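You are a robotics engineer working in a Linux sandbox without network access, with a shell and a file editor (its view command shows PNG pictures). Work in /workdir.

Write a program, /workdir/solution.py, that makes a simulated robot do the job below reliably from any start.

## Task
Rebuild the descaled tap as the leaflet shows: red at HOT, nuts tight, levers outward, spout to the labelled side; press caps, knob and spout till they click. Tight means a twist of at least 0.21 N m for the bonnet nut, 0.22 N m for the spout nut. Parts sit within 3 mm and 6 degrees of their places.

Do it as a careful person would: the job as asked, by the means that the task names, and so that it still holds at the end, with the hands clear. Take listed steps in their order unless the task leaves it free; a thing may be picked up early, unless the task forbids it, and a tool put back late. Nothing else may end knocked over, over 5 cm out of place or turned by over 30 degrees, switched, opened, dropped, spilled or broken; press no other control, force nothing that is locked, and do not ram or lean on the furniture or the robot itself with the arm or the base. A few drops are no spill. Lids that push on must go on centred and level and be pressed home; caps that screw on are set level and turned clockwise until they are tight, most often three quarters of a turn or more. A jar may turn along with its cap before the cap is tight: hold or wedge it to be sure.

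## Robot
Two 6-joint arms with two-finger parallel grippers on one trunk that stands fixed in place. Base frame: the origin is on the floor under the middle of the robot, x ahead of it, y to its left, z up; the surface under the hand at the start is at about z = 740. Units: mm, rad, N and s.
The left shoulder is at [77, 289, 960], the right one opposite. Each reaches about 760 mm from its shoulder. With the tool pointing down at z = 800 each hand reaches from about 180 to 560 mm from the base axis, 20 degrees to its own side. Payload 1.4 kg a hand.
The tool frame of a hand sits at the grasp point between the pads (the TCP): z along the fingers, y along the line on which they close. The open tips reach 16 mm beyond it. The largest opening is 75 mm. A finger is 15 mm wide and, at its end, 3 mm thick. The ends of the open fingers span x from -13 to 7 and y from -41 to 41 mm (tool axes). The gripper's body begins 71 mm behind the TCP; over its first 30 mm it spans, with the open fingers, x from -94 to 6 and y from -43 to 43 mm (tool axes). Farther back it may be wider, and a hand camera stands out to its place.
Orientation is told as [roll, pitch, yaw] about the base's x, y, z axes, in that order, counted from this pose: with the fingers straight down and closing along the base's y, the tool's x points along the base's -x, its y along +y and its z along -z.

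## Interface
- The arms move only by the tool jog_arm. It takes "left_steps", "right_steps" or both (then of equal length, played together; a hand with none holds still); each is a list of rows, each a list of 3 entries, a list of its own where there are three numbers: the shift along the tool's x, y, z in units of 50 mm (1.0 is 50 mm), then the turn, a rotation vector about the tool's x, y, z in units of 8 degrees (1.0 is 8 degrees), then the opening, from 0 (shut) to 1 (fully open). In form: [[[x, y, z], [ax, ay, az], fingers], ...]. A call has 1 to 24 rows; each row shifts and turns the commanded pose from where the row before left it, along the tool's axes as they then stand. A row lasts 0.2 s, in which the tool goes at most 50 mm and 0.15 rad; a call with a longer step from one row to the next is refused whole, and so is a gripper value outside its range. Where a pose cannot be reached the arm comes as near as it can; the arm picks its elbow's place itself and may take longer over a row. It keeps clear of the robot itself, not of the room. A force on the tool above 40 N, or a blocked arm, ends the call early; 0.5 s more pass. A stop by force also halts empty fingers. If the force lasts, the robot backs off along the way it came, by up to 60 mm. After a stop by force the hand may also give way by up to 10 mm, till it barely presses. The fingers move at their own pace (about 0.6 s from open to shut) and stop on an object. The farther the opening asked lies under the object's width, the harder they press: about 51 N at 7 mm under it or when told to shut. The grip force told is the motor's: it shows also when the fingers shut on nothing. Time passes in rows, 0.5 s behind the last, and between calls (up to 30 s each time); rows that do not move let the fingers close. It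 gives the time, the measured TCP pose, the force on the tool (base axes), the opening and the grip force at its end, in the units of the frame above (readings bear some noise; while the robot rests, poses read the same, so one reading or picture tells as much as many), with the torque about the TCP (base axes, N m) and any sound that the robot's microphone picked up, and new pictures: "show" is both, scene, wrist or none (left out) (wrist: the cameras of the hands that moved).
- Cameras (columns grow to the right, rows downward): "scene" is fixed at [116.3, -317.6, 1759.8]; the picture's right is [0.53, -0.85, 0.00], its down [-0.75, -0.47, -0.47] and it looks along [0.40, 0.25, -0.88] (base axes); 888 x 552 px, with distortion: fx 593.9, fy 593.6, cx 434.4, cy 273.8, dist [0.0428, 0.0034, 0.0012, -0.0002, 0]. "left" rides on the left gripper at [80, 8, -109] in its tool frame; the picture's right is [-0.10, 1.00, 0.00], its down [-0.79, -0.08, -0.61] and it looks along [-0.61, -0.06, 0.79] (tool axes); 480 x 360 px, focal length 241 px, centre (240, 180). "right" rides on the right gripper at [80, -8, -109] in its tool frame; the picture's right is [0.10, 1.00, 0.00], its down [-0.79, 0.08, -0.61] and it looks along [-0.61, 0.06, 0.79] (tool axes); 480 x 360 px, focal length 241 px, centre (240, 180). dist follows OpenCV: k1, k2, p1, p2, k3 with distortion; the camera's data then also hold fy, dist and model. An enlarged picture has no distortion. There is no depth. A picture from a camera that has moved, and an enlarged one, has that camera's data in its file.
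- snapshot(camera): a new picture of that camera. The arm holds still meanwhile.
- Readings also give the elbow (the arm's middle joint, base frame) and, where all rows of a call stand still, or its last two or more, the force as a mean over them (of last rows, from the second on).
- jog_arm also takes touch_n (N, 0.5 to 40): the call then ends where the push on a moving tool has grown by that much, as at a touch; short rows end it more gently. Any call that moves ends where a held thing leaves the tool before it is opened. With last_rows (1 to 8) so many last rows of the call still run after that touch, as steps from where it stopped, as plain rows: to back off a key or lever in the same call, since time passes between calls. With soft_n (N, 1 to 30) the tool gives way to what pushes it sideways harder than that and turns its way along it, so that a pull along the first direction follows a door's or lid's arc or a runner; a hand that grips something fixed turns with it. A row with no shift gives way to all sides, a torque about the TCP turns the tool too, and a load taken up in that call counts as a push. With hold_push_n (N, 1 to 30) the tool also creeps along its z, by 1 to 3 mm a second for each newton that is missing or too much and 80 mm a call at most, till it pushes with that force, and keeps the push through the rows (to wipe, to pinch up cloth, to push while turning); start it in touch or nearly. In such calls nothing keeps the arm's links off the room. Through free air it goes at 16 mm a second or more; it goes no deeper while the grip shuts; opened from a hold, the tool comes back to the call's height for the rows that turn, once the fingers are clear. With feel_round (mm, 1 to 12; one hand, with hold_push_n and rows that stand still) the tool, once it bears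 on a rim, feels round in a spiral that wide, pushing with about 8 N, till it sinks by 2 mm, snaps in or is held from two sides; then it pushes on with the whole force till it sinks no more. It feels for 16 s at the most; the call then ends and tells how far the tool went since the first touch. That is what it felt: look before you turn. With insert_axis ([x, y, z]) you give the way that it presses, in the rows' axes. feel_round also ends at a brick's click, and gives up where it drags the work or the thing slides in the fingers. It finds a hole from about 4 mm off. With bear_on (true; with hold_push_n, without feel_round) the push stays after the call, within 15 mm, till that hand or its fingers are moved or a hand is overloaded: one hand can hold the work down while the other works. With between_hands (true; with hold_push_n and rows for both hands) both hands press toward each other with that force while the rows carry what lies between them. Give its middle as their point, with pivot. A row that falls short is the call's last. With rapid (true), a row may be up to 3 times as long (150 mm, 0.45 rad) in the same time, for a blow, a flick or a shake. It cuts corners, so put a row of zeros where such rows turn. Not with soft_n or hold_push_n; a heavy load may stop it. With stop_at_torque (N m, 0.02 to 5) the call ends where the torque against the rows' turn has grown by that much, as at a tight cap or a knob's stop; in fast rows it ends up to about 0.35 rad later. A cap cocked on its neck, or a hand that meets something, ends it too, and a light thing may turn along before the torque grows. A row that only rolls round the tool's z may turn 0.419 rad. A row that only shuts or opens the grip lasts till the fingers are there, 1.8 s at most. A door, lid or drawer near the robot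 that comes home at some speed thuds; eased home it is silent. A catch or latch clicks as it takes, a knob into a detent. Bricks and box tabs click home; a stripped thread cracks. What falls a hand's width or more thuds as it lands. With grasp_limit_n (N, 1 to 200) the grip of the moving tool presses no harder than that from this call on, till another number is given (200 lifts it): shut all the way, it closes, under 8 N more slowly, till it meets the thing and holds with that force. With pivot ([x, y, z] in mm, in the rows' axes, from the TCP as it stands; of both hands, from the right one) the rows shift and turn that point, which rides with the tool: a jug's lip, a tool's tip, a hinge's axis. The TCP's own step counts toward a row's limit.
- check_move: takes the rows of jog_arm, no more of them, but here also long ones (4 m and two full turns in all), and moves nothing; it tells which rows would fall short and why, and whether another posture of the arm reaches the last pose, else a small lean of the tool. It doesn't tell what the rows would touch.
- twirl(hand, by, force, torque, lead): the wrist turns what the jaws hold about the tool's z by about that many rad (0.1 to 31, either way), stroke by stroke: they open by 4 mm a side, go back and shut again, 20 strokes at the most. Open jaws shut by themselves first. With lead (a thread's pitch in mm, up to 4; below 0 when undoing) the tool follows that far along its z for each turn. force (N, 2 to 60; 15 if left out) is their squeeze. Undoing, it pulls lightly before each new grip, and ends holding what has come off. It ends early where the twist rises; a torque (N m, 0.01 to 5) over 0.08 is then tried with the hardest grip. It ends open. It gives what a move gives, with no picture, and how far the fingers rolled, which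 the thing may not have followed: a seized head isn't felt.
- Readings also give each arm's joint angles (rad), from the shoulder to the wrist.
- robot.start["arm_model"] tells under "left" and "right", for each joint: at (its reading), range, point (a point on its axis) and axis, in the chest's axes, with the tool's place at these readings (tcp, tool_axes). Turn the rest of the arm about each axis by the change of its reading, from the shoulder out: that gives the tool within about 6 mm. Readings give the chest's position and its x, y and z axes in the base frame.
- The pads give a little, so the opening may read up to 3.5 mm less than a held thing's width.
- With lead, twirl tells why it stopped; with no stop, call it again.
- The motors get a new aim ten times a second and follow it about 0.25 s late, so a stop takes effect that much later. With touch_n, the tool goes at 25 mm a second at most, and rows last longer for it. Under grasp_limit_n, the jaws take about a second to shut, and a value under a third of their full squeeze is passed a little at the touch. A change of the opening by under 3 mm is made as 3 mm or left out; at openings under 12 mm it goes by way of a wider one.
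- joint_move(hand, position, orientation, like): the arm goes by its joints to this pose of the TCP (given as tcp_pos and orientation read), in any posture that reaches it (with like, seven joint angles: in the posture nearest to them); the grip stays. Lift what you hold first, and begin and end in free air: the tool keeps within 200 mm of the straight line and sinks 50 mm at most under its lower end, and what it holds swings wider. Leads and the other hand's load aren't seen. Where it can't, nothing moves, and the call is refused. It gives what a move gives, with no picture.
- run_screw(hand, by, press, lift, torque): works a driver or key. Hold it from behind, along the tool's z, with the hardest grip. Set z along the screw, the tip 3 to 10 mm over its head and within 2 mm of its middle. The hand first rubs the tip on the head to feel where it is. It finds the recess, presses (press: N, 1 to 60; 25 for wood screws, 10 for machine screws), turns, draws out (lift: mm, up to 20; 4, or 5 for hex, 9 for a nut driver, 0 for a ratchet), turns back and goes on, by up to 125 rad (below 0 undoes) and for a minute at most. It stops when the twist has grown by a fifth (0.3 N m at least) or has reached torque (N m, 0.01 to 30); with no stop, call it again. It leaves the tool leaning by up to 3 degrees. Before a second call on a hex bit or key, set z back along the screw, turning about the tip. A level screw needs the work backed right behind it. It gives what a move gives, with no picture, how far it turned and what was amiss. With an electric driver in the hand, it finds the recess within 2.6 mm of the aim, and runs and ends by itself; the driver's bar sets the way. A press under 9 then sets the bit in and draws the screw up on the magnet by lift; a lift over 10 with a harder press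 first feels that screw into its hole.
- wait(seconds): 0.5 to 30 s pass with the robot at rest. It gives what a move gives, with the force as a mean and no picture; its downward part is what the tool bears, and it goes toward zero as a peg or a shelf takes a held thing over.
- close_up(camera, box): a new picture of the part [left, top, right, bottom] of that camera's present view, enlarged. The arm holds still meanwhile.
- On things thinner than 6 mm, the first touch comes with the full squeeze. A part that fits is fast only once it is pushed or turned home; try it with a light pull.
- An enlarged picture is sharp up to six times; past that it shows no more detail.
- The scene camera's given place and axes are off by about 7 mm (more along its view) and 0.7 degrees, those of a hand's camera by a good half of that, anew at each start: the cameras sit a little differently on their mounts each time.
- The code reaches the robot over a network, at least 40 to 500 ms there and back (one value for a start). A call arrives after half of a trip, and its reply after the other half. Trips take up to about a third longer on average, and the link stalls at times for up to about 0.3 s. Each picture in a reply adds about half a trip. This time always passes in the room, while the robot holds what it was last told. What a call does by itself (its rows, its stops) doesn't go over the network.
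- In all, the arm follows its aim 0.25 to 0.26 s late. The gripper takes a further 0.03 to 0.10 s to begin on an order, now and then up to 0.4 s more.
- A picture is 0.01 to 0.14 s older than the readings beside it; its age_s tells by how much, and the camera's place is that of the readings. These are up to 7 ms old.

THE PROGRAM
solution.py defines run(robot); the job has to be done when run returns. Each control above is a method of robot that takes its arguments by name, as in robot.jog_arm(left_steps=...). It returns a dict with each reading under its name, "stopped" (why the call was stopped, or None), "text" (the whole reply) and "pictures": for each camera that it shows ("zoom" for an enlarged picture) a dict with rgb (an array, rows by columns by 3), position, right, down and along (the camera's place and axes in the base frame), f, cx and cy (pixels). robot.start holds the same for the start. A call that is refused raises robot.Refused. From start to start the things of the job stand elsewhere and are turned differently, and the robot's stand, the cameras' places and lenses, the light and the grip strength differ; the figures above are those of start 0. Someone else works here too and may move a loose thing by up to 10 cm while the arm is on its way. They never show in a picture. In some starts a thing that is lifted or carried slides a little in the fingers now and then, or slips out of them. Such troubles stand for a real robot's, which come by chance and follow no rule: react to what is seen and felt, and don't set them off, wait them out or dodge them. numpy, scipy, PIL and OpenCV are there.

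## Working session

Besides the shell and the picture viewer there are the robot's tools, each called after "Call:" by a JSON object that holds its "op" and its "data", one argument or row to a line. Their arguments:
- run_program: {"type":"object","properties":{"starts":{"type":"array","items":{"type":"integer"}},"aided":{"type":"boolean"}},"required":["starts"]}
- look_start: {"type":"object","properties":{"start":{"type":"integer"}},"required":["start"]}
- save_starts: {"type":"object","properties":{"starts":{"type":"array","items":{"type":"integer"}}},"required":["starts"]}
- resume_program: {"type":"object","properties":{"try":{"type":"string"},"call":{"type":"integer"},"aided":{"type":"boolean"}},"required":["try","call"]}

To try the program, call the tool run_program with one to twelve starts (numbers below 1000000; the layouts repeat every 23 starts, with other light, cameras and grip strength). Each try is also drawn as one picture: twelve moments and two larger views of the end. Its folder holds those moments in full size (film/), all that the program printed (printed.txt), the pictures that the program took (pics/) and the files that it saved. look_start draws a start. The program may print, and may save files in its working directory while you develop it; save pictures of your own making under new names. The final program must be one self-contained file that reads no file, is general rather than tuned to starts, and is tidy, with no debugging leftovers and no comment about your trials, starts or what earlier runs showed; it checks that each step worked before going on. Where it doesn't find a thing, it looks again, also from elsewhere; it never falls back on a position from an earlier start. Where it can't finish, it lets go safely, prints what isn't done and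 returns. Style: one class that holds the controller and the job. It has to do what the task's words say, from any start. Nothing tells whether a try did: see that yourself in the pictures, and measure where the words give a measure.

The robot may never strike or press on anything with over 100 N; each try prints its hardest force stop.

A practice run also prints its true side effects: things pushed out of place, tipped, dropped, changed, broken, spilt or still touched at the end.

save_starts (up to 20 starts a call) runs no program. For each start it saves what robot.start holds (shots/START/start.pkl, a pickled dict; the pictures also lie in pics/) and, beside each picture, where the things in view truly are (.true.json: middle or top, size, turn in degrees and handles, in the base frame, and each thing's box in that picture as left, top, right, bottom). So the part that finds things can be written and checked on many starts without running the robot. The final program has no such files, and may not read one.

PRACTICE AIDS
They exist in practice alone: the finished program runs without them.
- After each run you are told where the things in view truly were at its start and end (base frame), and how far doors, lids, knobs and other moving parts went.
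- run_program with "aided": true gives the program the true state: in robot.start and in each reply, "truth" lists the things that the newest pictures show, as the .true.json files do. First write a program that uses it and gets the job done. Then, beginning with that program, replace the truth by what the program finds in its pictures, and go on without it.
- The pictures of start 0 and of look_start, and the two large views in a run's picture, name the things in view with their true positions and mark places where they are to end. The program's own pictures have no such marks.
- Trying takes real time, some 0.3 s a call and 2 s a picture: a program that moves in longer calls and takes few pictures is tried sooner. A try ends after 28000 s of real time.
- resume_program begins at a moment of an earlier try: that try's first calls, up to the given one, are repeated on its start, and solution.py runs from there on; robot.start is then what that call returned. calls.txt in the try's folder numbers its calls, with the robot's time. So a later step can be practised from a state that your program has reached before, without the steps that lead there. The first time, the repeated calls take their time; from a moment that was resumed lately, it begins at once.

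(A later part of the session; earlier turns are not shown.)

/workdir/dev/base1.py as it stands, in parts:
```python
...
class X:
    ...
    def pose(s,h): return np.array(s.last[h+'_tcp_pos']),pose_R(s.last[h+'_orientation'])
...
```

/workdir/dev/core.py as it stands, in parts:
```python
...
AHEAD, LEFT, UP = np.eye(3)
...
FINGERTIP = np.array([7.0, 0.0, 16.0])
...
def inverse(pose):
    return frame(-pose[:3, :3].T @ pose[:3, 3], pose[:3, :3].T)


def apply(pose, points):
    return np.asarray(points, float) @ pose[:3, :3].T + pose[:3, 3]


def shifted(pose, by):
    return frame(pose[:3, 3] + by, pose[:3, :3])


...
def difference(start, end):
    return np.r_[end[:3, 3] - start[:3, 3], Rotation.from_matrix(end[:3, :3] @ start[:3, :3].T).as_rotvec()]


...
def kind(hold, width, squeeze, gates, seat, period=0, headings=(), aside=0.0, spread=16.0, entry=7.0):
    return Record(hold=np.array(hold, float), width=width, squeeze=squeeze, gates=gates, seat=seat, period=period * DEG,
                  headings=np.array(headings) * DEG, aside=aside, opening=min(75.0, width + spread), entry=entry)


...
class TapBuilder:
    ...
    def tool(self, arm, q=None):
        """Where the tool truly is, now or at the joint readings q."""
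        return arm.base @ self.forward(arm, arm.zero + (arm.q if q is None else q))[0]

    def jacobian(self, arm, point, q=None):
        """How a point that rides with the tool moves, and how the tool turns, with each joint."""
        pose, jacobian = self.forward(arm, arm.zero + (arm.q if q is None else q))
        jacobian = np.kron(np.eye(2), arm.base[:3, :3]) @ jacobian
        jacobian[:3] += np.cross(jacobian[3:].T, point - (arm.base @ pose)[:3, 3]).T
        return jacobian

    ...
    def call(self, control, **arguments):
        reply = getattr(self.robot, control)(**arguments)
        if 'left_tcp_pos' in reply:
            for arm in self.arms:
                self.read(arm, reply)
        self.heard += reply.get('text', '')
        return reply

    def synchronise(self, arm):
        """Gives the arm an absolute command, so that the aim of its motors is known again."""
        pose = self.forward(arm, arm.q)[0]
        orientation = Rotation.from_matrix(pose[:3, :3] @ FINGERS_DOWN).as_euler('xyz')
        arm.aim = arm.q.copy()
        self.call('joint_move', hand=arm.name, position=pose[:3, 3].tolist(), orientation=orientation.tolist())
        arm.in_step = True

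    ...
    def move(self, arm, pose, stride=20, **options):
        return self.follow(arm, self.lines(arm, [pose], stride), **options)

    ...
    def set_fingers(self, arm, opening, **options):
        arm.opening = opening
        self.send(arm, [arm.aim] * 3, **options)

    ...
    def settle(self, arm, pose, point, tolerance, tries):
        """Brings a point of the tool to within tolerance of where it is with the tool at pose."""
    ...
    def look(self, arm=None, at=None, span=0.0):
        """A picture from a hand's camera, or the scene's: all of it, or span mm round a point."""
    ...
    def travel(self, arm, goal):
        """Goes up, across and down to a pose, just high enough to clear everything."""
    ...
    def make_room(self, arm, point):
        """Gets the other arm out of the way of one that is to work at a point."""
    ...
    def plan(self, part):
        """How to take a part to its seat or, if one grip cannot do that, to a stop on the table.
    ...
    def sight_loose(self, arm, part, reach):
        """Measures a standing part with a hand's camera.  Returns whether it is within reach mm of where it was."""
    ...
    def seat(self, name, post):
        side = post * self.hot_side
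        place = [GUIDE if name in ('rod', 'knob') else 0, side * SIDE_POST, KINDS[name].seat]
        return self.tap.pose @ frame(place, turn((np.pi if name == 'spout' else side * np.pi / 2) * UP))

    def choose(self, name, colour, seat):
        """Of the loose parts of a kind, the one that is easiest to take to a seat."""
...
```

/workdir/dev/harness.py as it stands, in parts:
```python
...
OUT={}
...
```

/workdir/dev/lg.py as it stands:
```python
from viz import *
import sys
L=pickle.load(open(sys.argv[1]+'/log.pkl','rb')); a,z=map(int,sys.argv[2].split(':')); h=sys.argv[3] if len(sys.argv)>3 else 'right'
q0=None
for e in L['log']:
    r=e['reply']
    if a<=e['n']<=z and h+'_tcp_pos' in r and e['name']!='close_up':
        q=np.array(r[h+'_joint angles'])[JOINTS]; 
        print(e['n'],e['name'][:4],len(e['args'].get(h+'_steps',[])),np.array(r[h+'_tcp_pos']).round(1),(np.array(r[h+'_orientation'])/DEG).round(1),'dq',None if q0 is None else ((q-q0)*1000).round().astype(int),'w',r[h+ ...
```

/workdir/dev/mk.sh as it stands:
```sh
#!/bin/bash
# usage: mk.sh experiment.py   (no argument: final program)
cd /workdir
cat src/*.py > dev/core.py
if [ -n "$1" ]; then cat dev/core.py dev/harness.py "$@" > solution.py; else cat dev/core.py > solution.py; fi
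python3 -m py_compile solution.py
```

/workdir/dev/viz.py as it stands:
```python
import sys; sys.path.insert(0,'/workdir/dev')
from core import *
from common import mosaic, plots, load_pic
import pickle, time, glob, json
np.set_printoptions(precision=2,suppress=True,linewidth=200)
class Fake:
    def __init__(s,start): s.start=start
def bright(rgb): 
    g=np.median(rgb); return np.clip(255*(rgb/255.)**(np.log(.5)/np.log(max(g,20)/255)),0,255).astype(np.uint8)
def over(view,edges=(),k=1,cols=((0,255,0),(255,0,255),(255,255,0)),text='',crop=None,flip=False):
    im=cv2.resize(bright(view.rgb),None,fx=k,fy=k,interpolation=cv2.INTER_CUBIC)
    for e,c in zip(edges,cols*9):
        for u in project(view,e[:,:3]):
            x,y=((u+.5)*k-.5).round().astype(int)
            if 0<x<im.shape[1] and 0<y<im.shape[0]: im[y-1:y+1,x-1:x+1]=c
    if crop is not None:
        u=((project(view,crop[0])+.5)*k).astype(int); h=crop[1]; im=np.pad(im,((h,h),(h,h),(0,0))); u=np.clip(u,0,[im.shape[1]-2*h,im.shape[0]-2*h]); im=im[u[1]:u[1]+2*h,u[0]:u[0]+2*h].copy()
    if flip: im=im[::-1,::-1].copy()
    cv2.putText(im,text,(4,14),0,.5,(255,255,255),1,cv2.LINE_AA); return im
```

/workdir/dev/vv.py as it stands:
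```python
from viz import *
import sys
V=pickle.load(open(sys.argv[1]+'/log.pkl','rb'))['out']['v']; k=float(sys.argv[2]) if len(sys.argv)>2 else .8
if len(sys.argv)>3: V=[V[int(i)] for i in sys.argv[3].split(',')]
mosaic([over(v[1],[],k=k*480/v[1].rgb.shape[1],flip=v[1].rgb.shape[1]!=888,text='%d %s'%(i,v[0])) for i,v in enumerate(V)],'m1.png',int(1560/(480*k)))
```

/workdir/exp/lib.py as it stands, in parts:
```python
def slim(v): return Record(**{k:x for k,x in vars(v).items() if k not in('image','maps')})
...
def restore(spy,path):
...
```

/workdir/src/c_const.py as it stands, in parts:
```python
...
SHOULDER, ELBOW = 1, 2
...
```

View /workdir/m1.png

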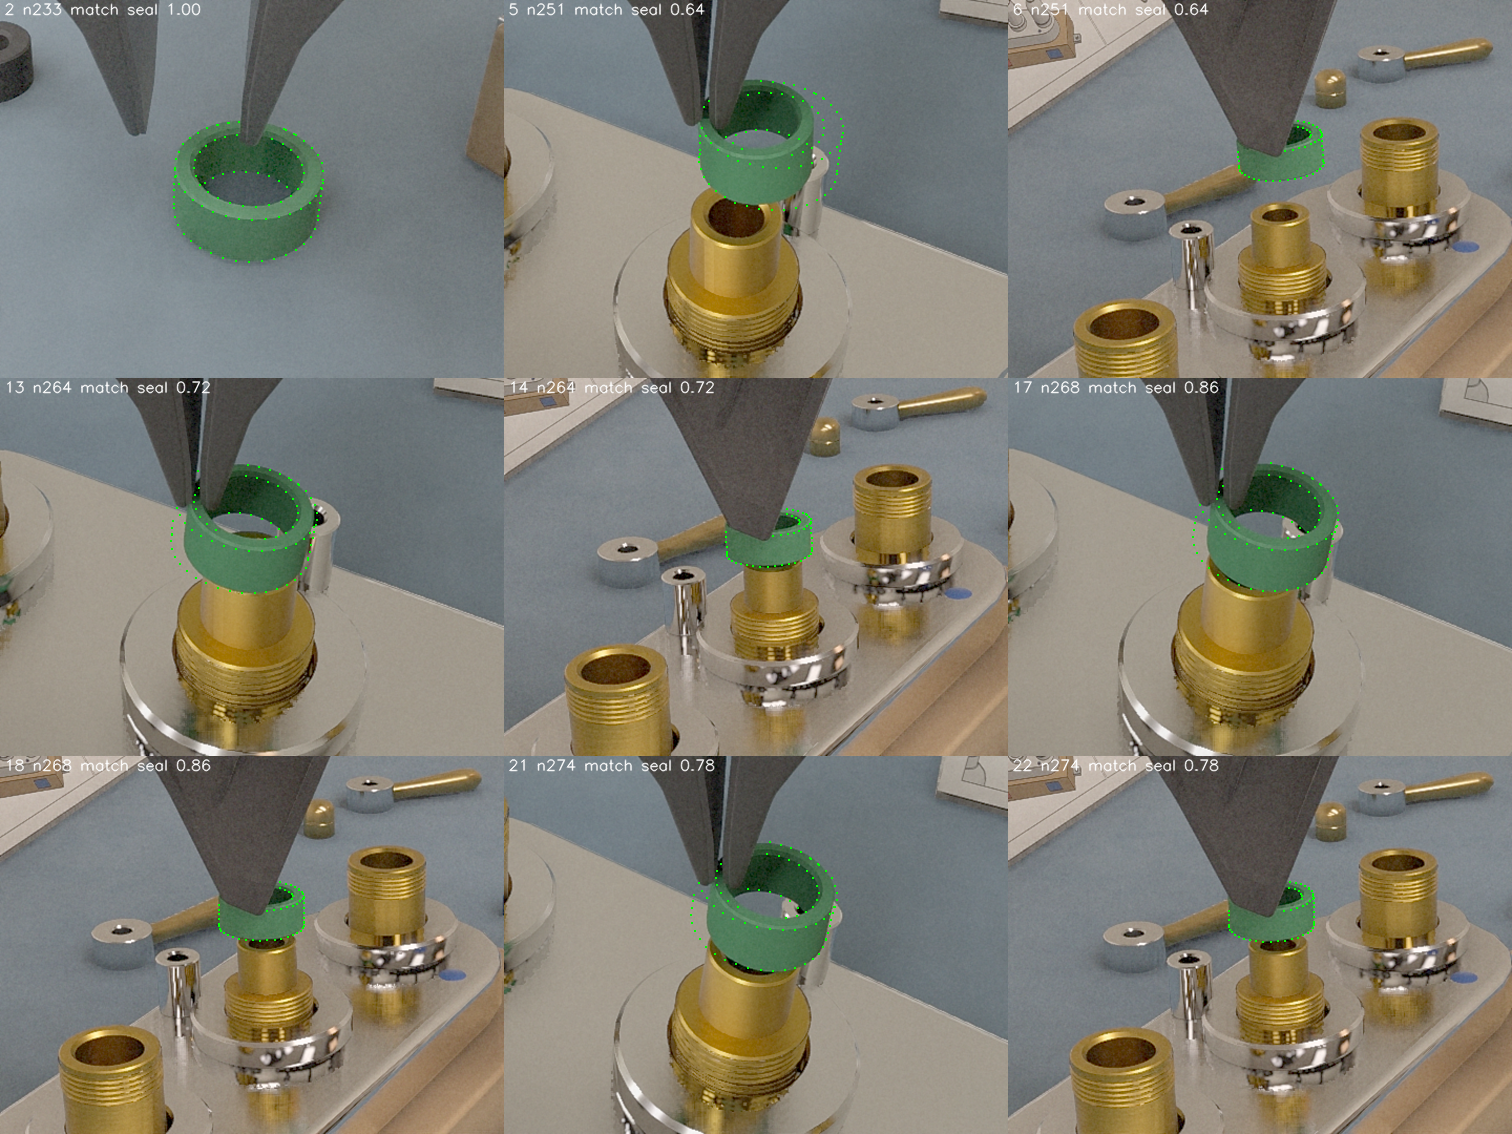

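```bash
cd /workdir && python3 dev/lg.py runs/021_start4 233:247 | cut -c1-150; cat > exp/m.py <<'E'
def main(spy):
    b=restore(spy,'/workdir/runs/017_start4/ck_2.pkl'); a=b.right; a.in_step=False; a.opening=15.5; OUT['v']=[]
    T=b.tool(a); at=apply(T,FINGERTIP-[0,6,0])
    b.synchronise(a)
    for lim in (1,2,3,5):
        b.set_fingers(a,0,grasp_limit_n=lim); w0=a.width,a.grip
        OUT['v'].append(('%.1f'%lim,slim(b.look(a,at,50))))
        b.call('wait',seconds=3); print(lim,w0,a.width,a.grip)
        b.set_fingers(a,15.5)
    b.set_fingers(a,0,grasp_limit_n=2); b.move(a,shifted(T,30*UP),4)
    for lim in (2,4,8,16,4,2,1):
        b.set_fingers(a,0,grasp_limit_n=lim); b.call('wait',seconds=2); print('up',lim,a.width,a.grip)
        OUT['v'].append(('%.1f up'%lim,slim(b.look(a,at+30*UP,50))))
E
dev/mk.sh exp/lib.py exp/e4.py exp/m.py
```

```text
234 jog_ 5 [412.3  68.6 781.5] [ -1.4 -24.8  44.7] dq None w 15.5 0.0 F [0 0 0] Tz 0.01
235 jog_ 5 [410.8  70.3 781.5] [ -0.9 -24.8  44.4] dq [ 1  0  0  0 -7  5] w 15.5 0.2 F [-1 -1  0] Tz 0.03
236 jog_ 5 [411.7  69.4 781.5] [ -1.2 -24.8  45.2] dq [ -1   0   0  -1   0 -14] w 15.5 0.0 F [1 0 0] Tz -0.02
237 jog_ 9 [408.9  67.2 771.6] [ -1.1 -23.7  45.2] dq [ 0 19  2 -2 -2  2] w 15.5 0.1 F [-1  0  1] Tz -0.01
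238 jog_ 2 [407.7  65.5 767.1] [ -1.2 -23.2  45.2] dq [0 9 0 0 0 0] w 15.5 0.0 F [-2 -2  1] Tz -0.03
239 jog_ 5 [410.6  67.1 770.9] [ -1.2 -24.   45. ] dq [-2 -7  0 -7  2  2] w 15.5 0.0 F [1 0 0] Tz 0.01
240 jog_ 5 [408.6  68.1 770.6] [ -0.8 -23.8  44.8] dq [ 2  0  0  3 -4  5] w 15.5 0.1 F [0 1 0] Tz -0.01
241 jog_ 5 [409.   67.8 770.8] [ -1.4 -23.9  45. ] dq [ 1  0 -2  0  9 -4] w 15.5 0.1 F [2 2 0] Tz 0.0
242 jog_ 5 [409.5  66.3 770.4] [ -1.4 -23.7  45.1] dq [-1  0  2  4 -2 -1] w 15.5 0.1 F [0 0 0] Tz -0.02
243 jog_ 3 [409.6  68.1 774.2] [ -1.1 -24.1  45. ] dq [ 0 -7  0  0 -3  0] w 1.5 22.7 F [-1  0  0] Tz 0.04
244 jog_ 8 [408.3  66.  813.4] [ -1.2 -24.   45.1] dq [  0 -73 -33 108   0   0] w 1.5 23.4 F [ 0  0 -1] Tz -0.01
246 jog_ 16 [517.3 -86.  865.4] [ -1.4 -24.   24.7] dq [-372  -65 -102  166   -2  -14] w 1.5 23.1 F [-1  0  2] Tz -0.04
247 jog_ 0 [517.5 -85.9 865.2] [ -1.4 -24.   24.7] dq [ 0  0  0 -2  0  0] w 1.5 22.5 F [0 0 1] Tz 0.0
```

Call:
{"op": "resume_program", "data": {
  "try": "021_start4",
  "call": 242
}}

```text
start 4: the program ran to its end; ended at 621 s after 40 calls; force stops 0; side effects: none; picture: runs/022_start4/film.png
truly, at the start (base frame, mm): trim ring middle [406.0, -224.0, 744.0], turned -99.0 degrees; trim ring middle [378.0, -322.0, 744.0], turned -89.0 degrees; trim ring middle [421.0, -468.0, 744.0], turned -68.0 degrees; seat washer middle [407.0, 106.0, 745.0], turned -110.0 degrees; red cartridge middle [585.0, 220.0, 791.0], turned -90.0 degrees; valve bell middle [456.0, -318.0, 761.0], turned -94.0 degrees; tap lever middle [654.0, -234.0, 746.0], turned -107.0 degrees; seat washer middle [395.0, 159.0, 745.0], turned -57.0 degrees; blue cartridge middle [585.0, 275.0, 791.0], turned -90.0 degrees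; valve bell middle [466.0, -394.0, 761.0], turned -99.0 degrees; tap lever middle [647.0, -447.0, 746.0], turned -127.0 degrees; spout seal middle [421.0, 46.0, 745.0], turned -59.0 degrees; lift rod middle [585.0, 165.0, 785.0], turned -90.0 degrees; bonnet nut middle [490.0, 169.0, 747.0], turned -106.0 degrees; red index cap middle [553.0, -404.0, 746.0], turned -92.0 degrees; bonnet nut middle [437.0, 271.0, 747.0], turned -120.0 degrees
truly, at the end (base frame, mm): trim ring middle [519.0, -101.0, 794.0], turned -101.0 degrees; trim ring middle [519.0, -24.0, 794.0], turned -54.0 degrees; trim ring middle [520.0, -176.0, 794.0], turned -29.0 degrees; seat washer middle [407.0, 106.0, 745.0], turned -110.0 degrees; red cartridge middle [585.0, 220.0, 791.0], turned -90.0 degrees; valve bell middle [456.0, -318.0, 761.0], turned -94.0 degrees; tap lever middle [654.0, -234.0, 746.0], turned -107.0 degrees; seat washer middle [395.0, 159.0, 745.0], turned -57.0 degrees; blue cartridge middle [585.0, 275.0, 791.0], turned -90.0 degrees; valve bell middle [466.0, -394.0, 761.0], turned -99.0 degrees; tap lever middle [647.0, -447.0, 746.0], turned -127.0 degrees; spout seal middle [418.0, 30.0, 745.0], turned -99.0 degrees; lift rod middle [585.0, 165.0, 785.0], turned -90.0 degrees; bonnet nut middle [490.0, 169.0, 747.0], turned -106.0 degrees; red index cap middle [553.0, -404.0, 746.0], turned -92.0 degrees; bonnet nut middle [437.0, 271.0, 747.0], turned -120.0 degrees
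1 (0.0, 2.9) 0.0 2.4
2 (0.0, 0.0) 0.0 0.0
3 (0.0, 26.6) 0.0 26.6
5 (0.0, 30.7) 0.0 31.0
up 2 0.0 0.0
up 4 0.0 0.1
up 8 0.0 0.1
up 16 0.0 0.1
up 4 0.0 0.1
up 2 0.0 0.1
up 1 0.0 0.1
calls 264 sim t 620.3 real 35 cpu 1
```

```bash
cd /workdir && python3 dev/vv.py runs/022_start4 0.8
```

```text
(no output)
```

View /workdir/m1.png

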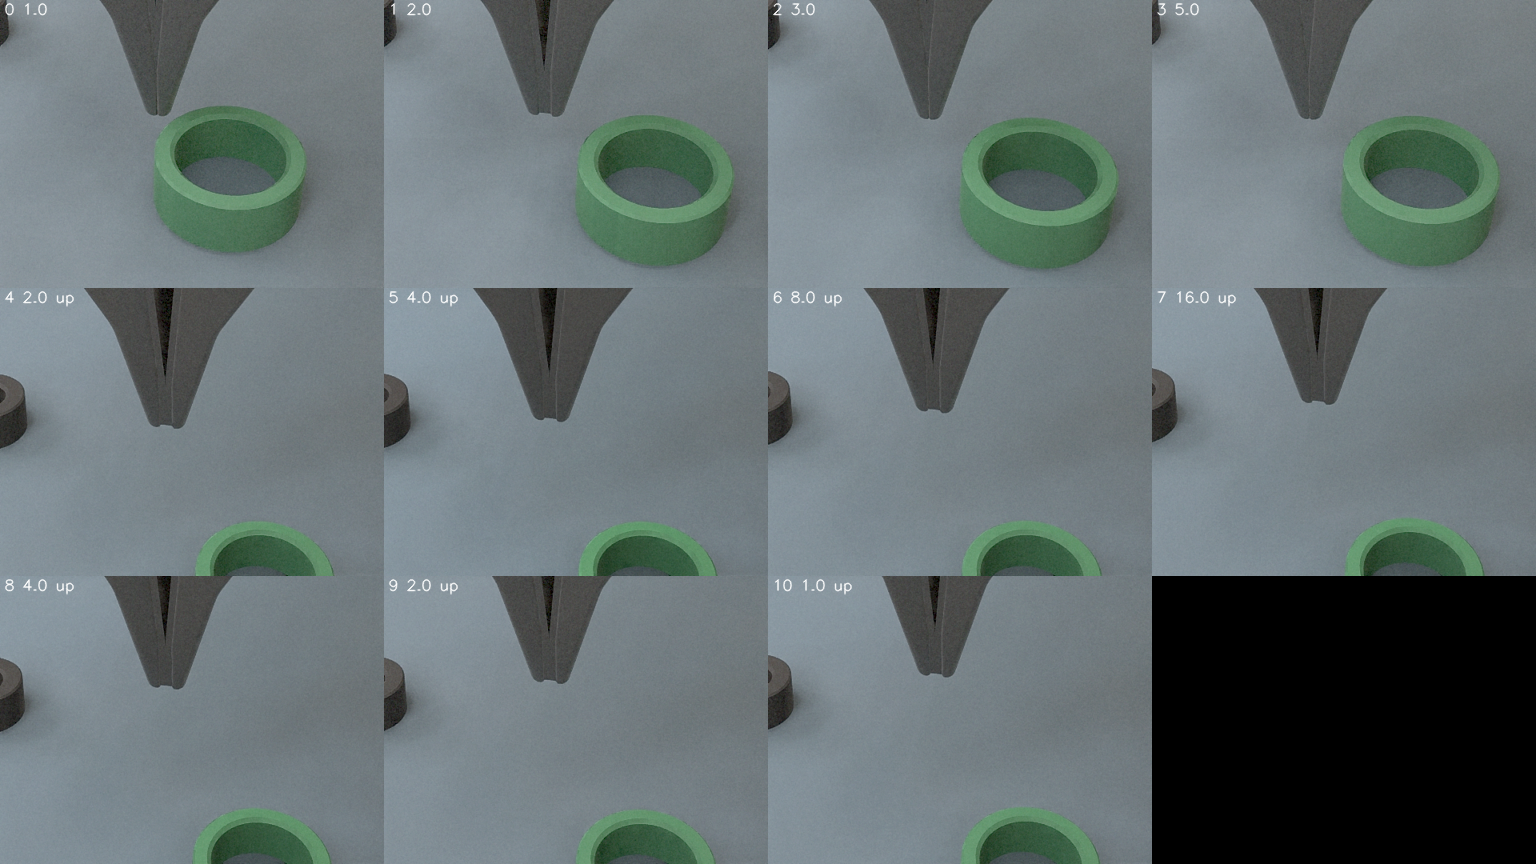

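```bash
cd /workdir && cat > exp/m.py <<'E'
def reach_for(b,a,part,grip):
    relative=inverse(part.pose)@grip; b.make_room(a,grip[:3,3]); a.in_step=False; a.opening=part.kind.opening
    b.travel(a,shifted(grip,40*UP))
    for height,reach in (40,16),(14,5),(9,3):
        if height<40: b.move(a,shifted(part.pose@relative,height*UP),6)
        b.sight_loose(a,part,reach)
    height,dip=(b.tool(a)-part.pose@relative)[2,3],b.jacobian(a,part.pose[:3,3])[:3,SHOULDER]
    b.settle(a,shifted(part.pose@relative,height*dip/dip[2]),FINGERTIP,(.6,.6,2.),8); b.dip(a,(b.tool(a)-part.pose@relative)[2,3]-1)
    b.settle(a,part.pose@relative,FINGERTIP,(1,1,.7),10); print(difference(part.pose@relative,b.tool(a)))
def main(spy):
    b=restore(spy,'/workdir/runs/017_start4/ck_2.pkl'); OUT['v']=[]
    for name,ws in (('seal',(3.5,2.8,2.2,1.6,.8)),('washer',(14.5,13.5,12,10,8))):
        p=b.choose(name,None,b.seat(name,0)); p.kind.hold[2]=3; a,g,_,_=b.plan(p); reach_for(b,a,p,g); at=apply(p.pose,[0,0,5])
        OUT['v'].append((name,slim(b.look(a,at,45))))
        for w in ws:
            b.set_fingers(a,w,grasp_limit_n=200); w0=a.width,a.grip; b.call('wait',seconds=2); print(name,w,w0,a.width,a.grip)
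            OUT['v'].append(('%.1f %.1fN'%(w,a.grip),slim(b.look(a,at,45))))
            b.set_fingers(a,p.kind.opening-3)
        b.move(a,shifted(b.tool(a),30*UP),5)
E
dev/mk.sh exp/lib.py exp/e4.py exp/m.py
```

```text
(no output)
```

Call:
{"op": "resume_program", "data": {
  "try": "017_start4",
  "call": 224
}}

```text
start 4: the program ran to its end; ended at 677 s after 93 calls; force stops 0; side effects: none; picture: runs/023_start4/film.png
truly, at the start (base frame, mm): trim ring middle [406.0, -224.0, 744.0], turned -99.0 degrees; trim ring middle [378.0, -322.0, 744.0], turned -89.0 degrees; trim ring middle [421.0, -468.0, 744.0], turned -68.0 degrees; seat washer middle [407.0, 106.0, 745.0], turned -110.0 degrees; red cartridge middle [585.0, 220.0, 791.0], turned -90.0 degrees; valve bell middle [456.0, -318.0, 761.0], turned -94.0 degrees; tap lever middle [654.0, -234.0, 746.0], turned -107.0 degrees; seat washer middle [395.0, 159.0, 745.0], turned -57.0 degrees; blue cartridge middle [585.0, 275.0, 791.0], turned -90.0 degrees; valve bell middle [466.0, -394.0, 761.0], turned -99.0 degrees; tap lever middle [647.0, -447.0, 746.0], turned -127.0 degrees; spout seal middle [421.0, 46.0, 745.0], turned -59.0 degrees; lift rod middle [585.0, 165.0, 785.0], turned -90.0 degrees; bonnet nut middle [490.0, 169.0, 747.0], turned -106.0 degrees; red index cap middle [553.0, -404.0, 746.0], turned -92.0 degrees; bonnet nut middle [437.0, 271.0, 747.0], turned -120.0 degrees
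truly, at the end (base frame, mm): trim ring middle [519.0, -101.0, 794.0], turned -101.0 degrees; trim ring middle [519.0, -24.0, 794.0], turned -54.0 degrees; trim ring middle [520.0, -176.0, 794.0], turned -29.0 degrees; seat washer middle [407.0, 106.0, 745.0], turned -110.0 degrees; red cartridge middle [585.0, 220.0, 791.0], turned -90.0 degrees; valve bell middle [456.0, -318.0, 761.0], turned -94.0 degrees; tap lever middle [654.0, -234.0, 746.0], turned -107.0 degrees; seat washer middle [395.0, 158.0, 745.0], turned -57.0 degrees; blue cartridge middle [585.0, 275.0, 791.0], turned -90.0 degrees; valve bell middle [466.0, -394.0, 761.0], turned -99.0 degrees; tap lever middle [647.0, -447.0, 746.0], turned -127.0 degrees; spout seal middle [420.0, 49.0, 745.0], turned -45.0 degrees; lift rod middle [585.0, 165.0, 785.0], turned -90.0 degrees; bonnet nut middle [490.0, 169.0, 747.0], turned -106.0 degrees; red index cap middle [553.0, -404.0, 746.0], turned -92.0 degrees; bonnet nut middle [437.0, 271.0, 747.0], turned -120.0 degrees
      dip lead 27 left 3.6 [-1.2 -1.1  1.4]
      dip lead 31 left 0.5 [-0.2 -0.8  1.3]
[-0.24  0.19  0.69  0.01  0.01 -0.01]
seal 3.5 (3.7, 5.7) 4.4 8.6
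seal 2.8 (3.7, 5.8) 3.7 6.4
seal 2.2 (3.3, 8.9) 3.3 8.6
   [259] jog_arm stopped in row 2 (right hand): the held thing left the tool; the commanded pose is now the measured one ['stopped in row 2 (right hand): the held thing left the tool; the commanded pose is now the measured one']
seal 1.6 (3.0, 8.4) 3.0 8.6
seal 0.8 (1.5, 52.9) 1.5 53.4
      dip lead 27 left 3.9 [ 0.  -0.4  2.2]
      dip lead 31 left 3.5 [-1.4 -2.   1.3]
      dip lead 35 left 3.3 [-1.2  0.8  1.3]
      dip lead 39 left 0.4 [-1.7 -2.2  0.9]
[ 0.35  0.09 -0.88  0.01 -0.    0.01]
washer 14.5 (14.8, 0.9) 14.8 1.5
   [300] jog_arm stopped in row 2 (right hand): the held thing left the tool; the commanded pose is now the measured one ['stopped in row 2 (right hand): the held thing left the tool; the commanded pose is now the measured one']
washer 13.5 (12.9, 7.0) 12.9 6.8
washer 12 (12.9, 6.1) 12.9 6.1
washer 10 (12.2, 10.5) 12.2 10.4
washer 8 (10.7, 19.0) 10.7 18.6
calls 317 sim t 676.4 real 120 cpu 15
```

```bash
cd /workdir && python3 dev/vv.py runs/023_start4 0.8
```

```text
(no output)
```

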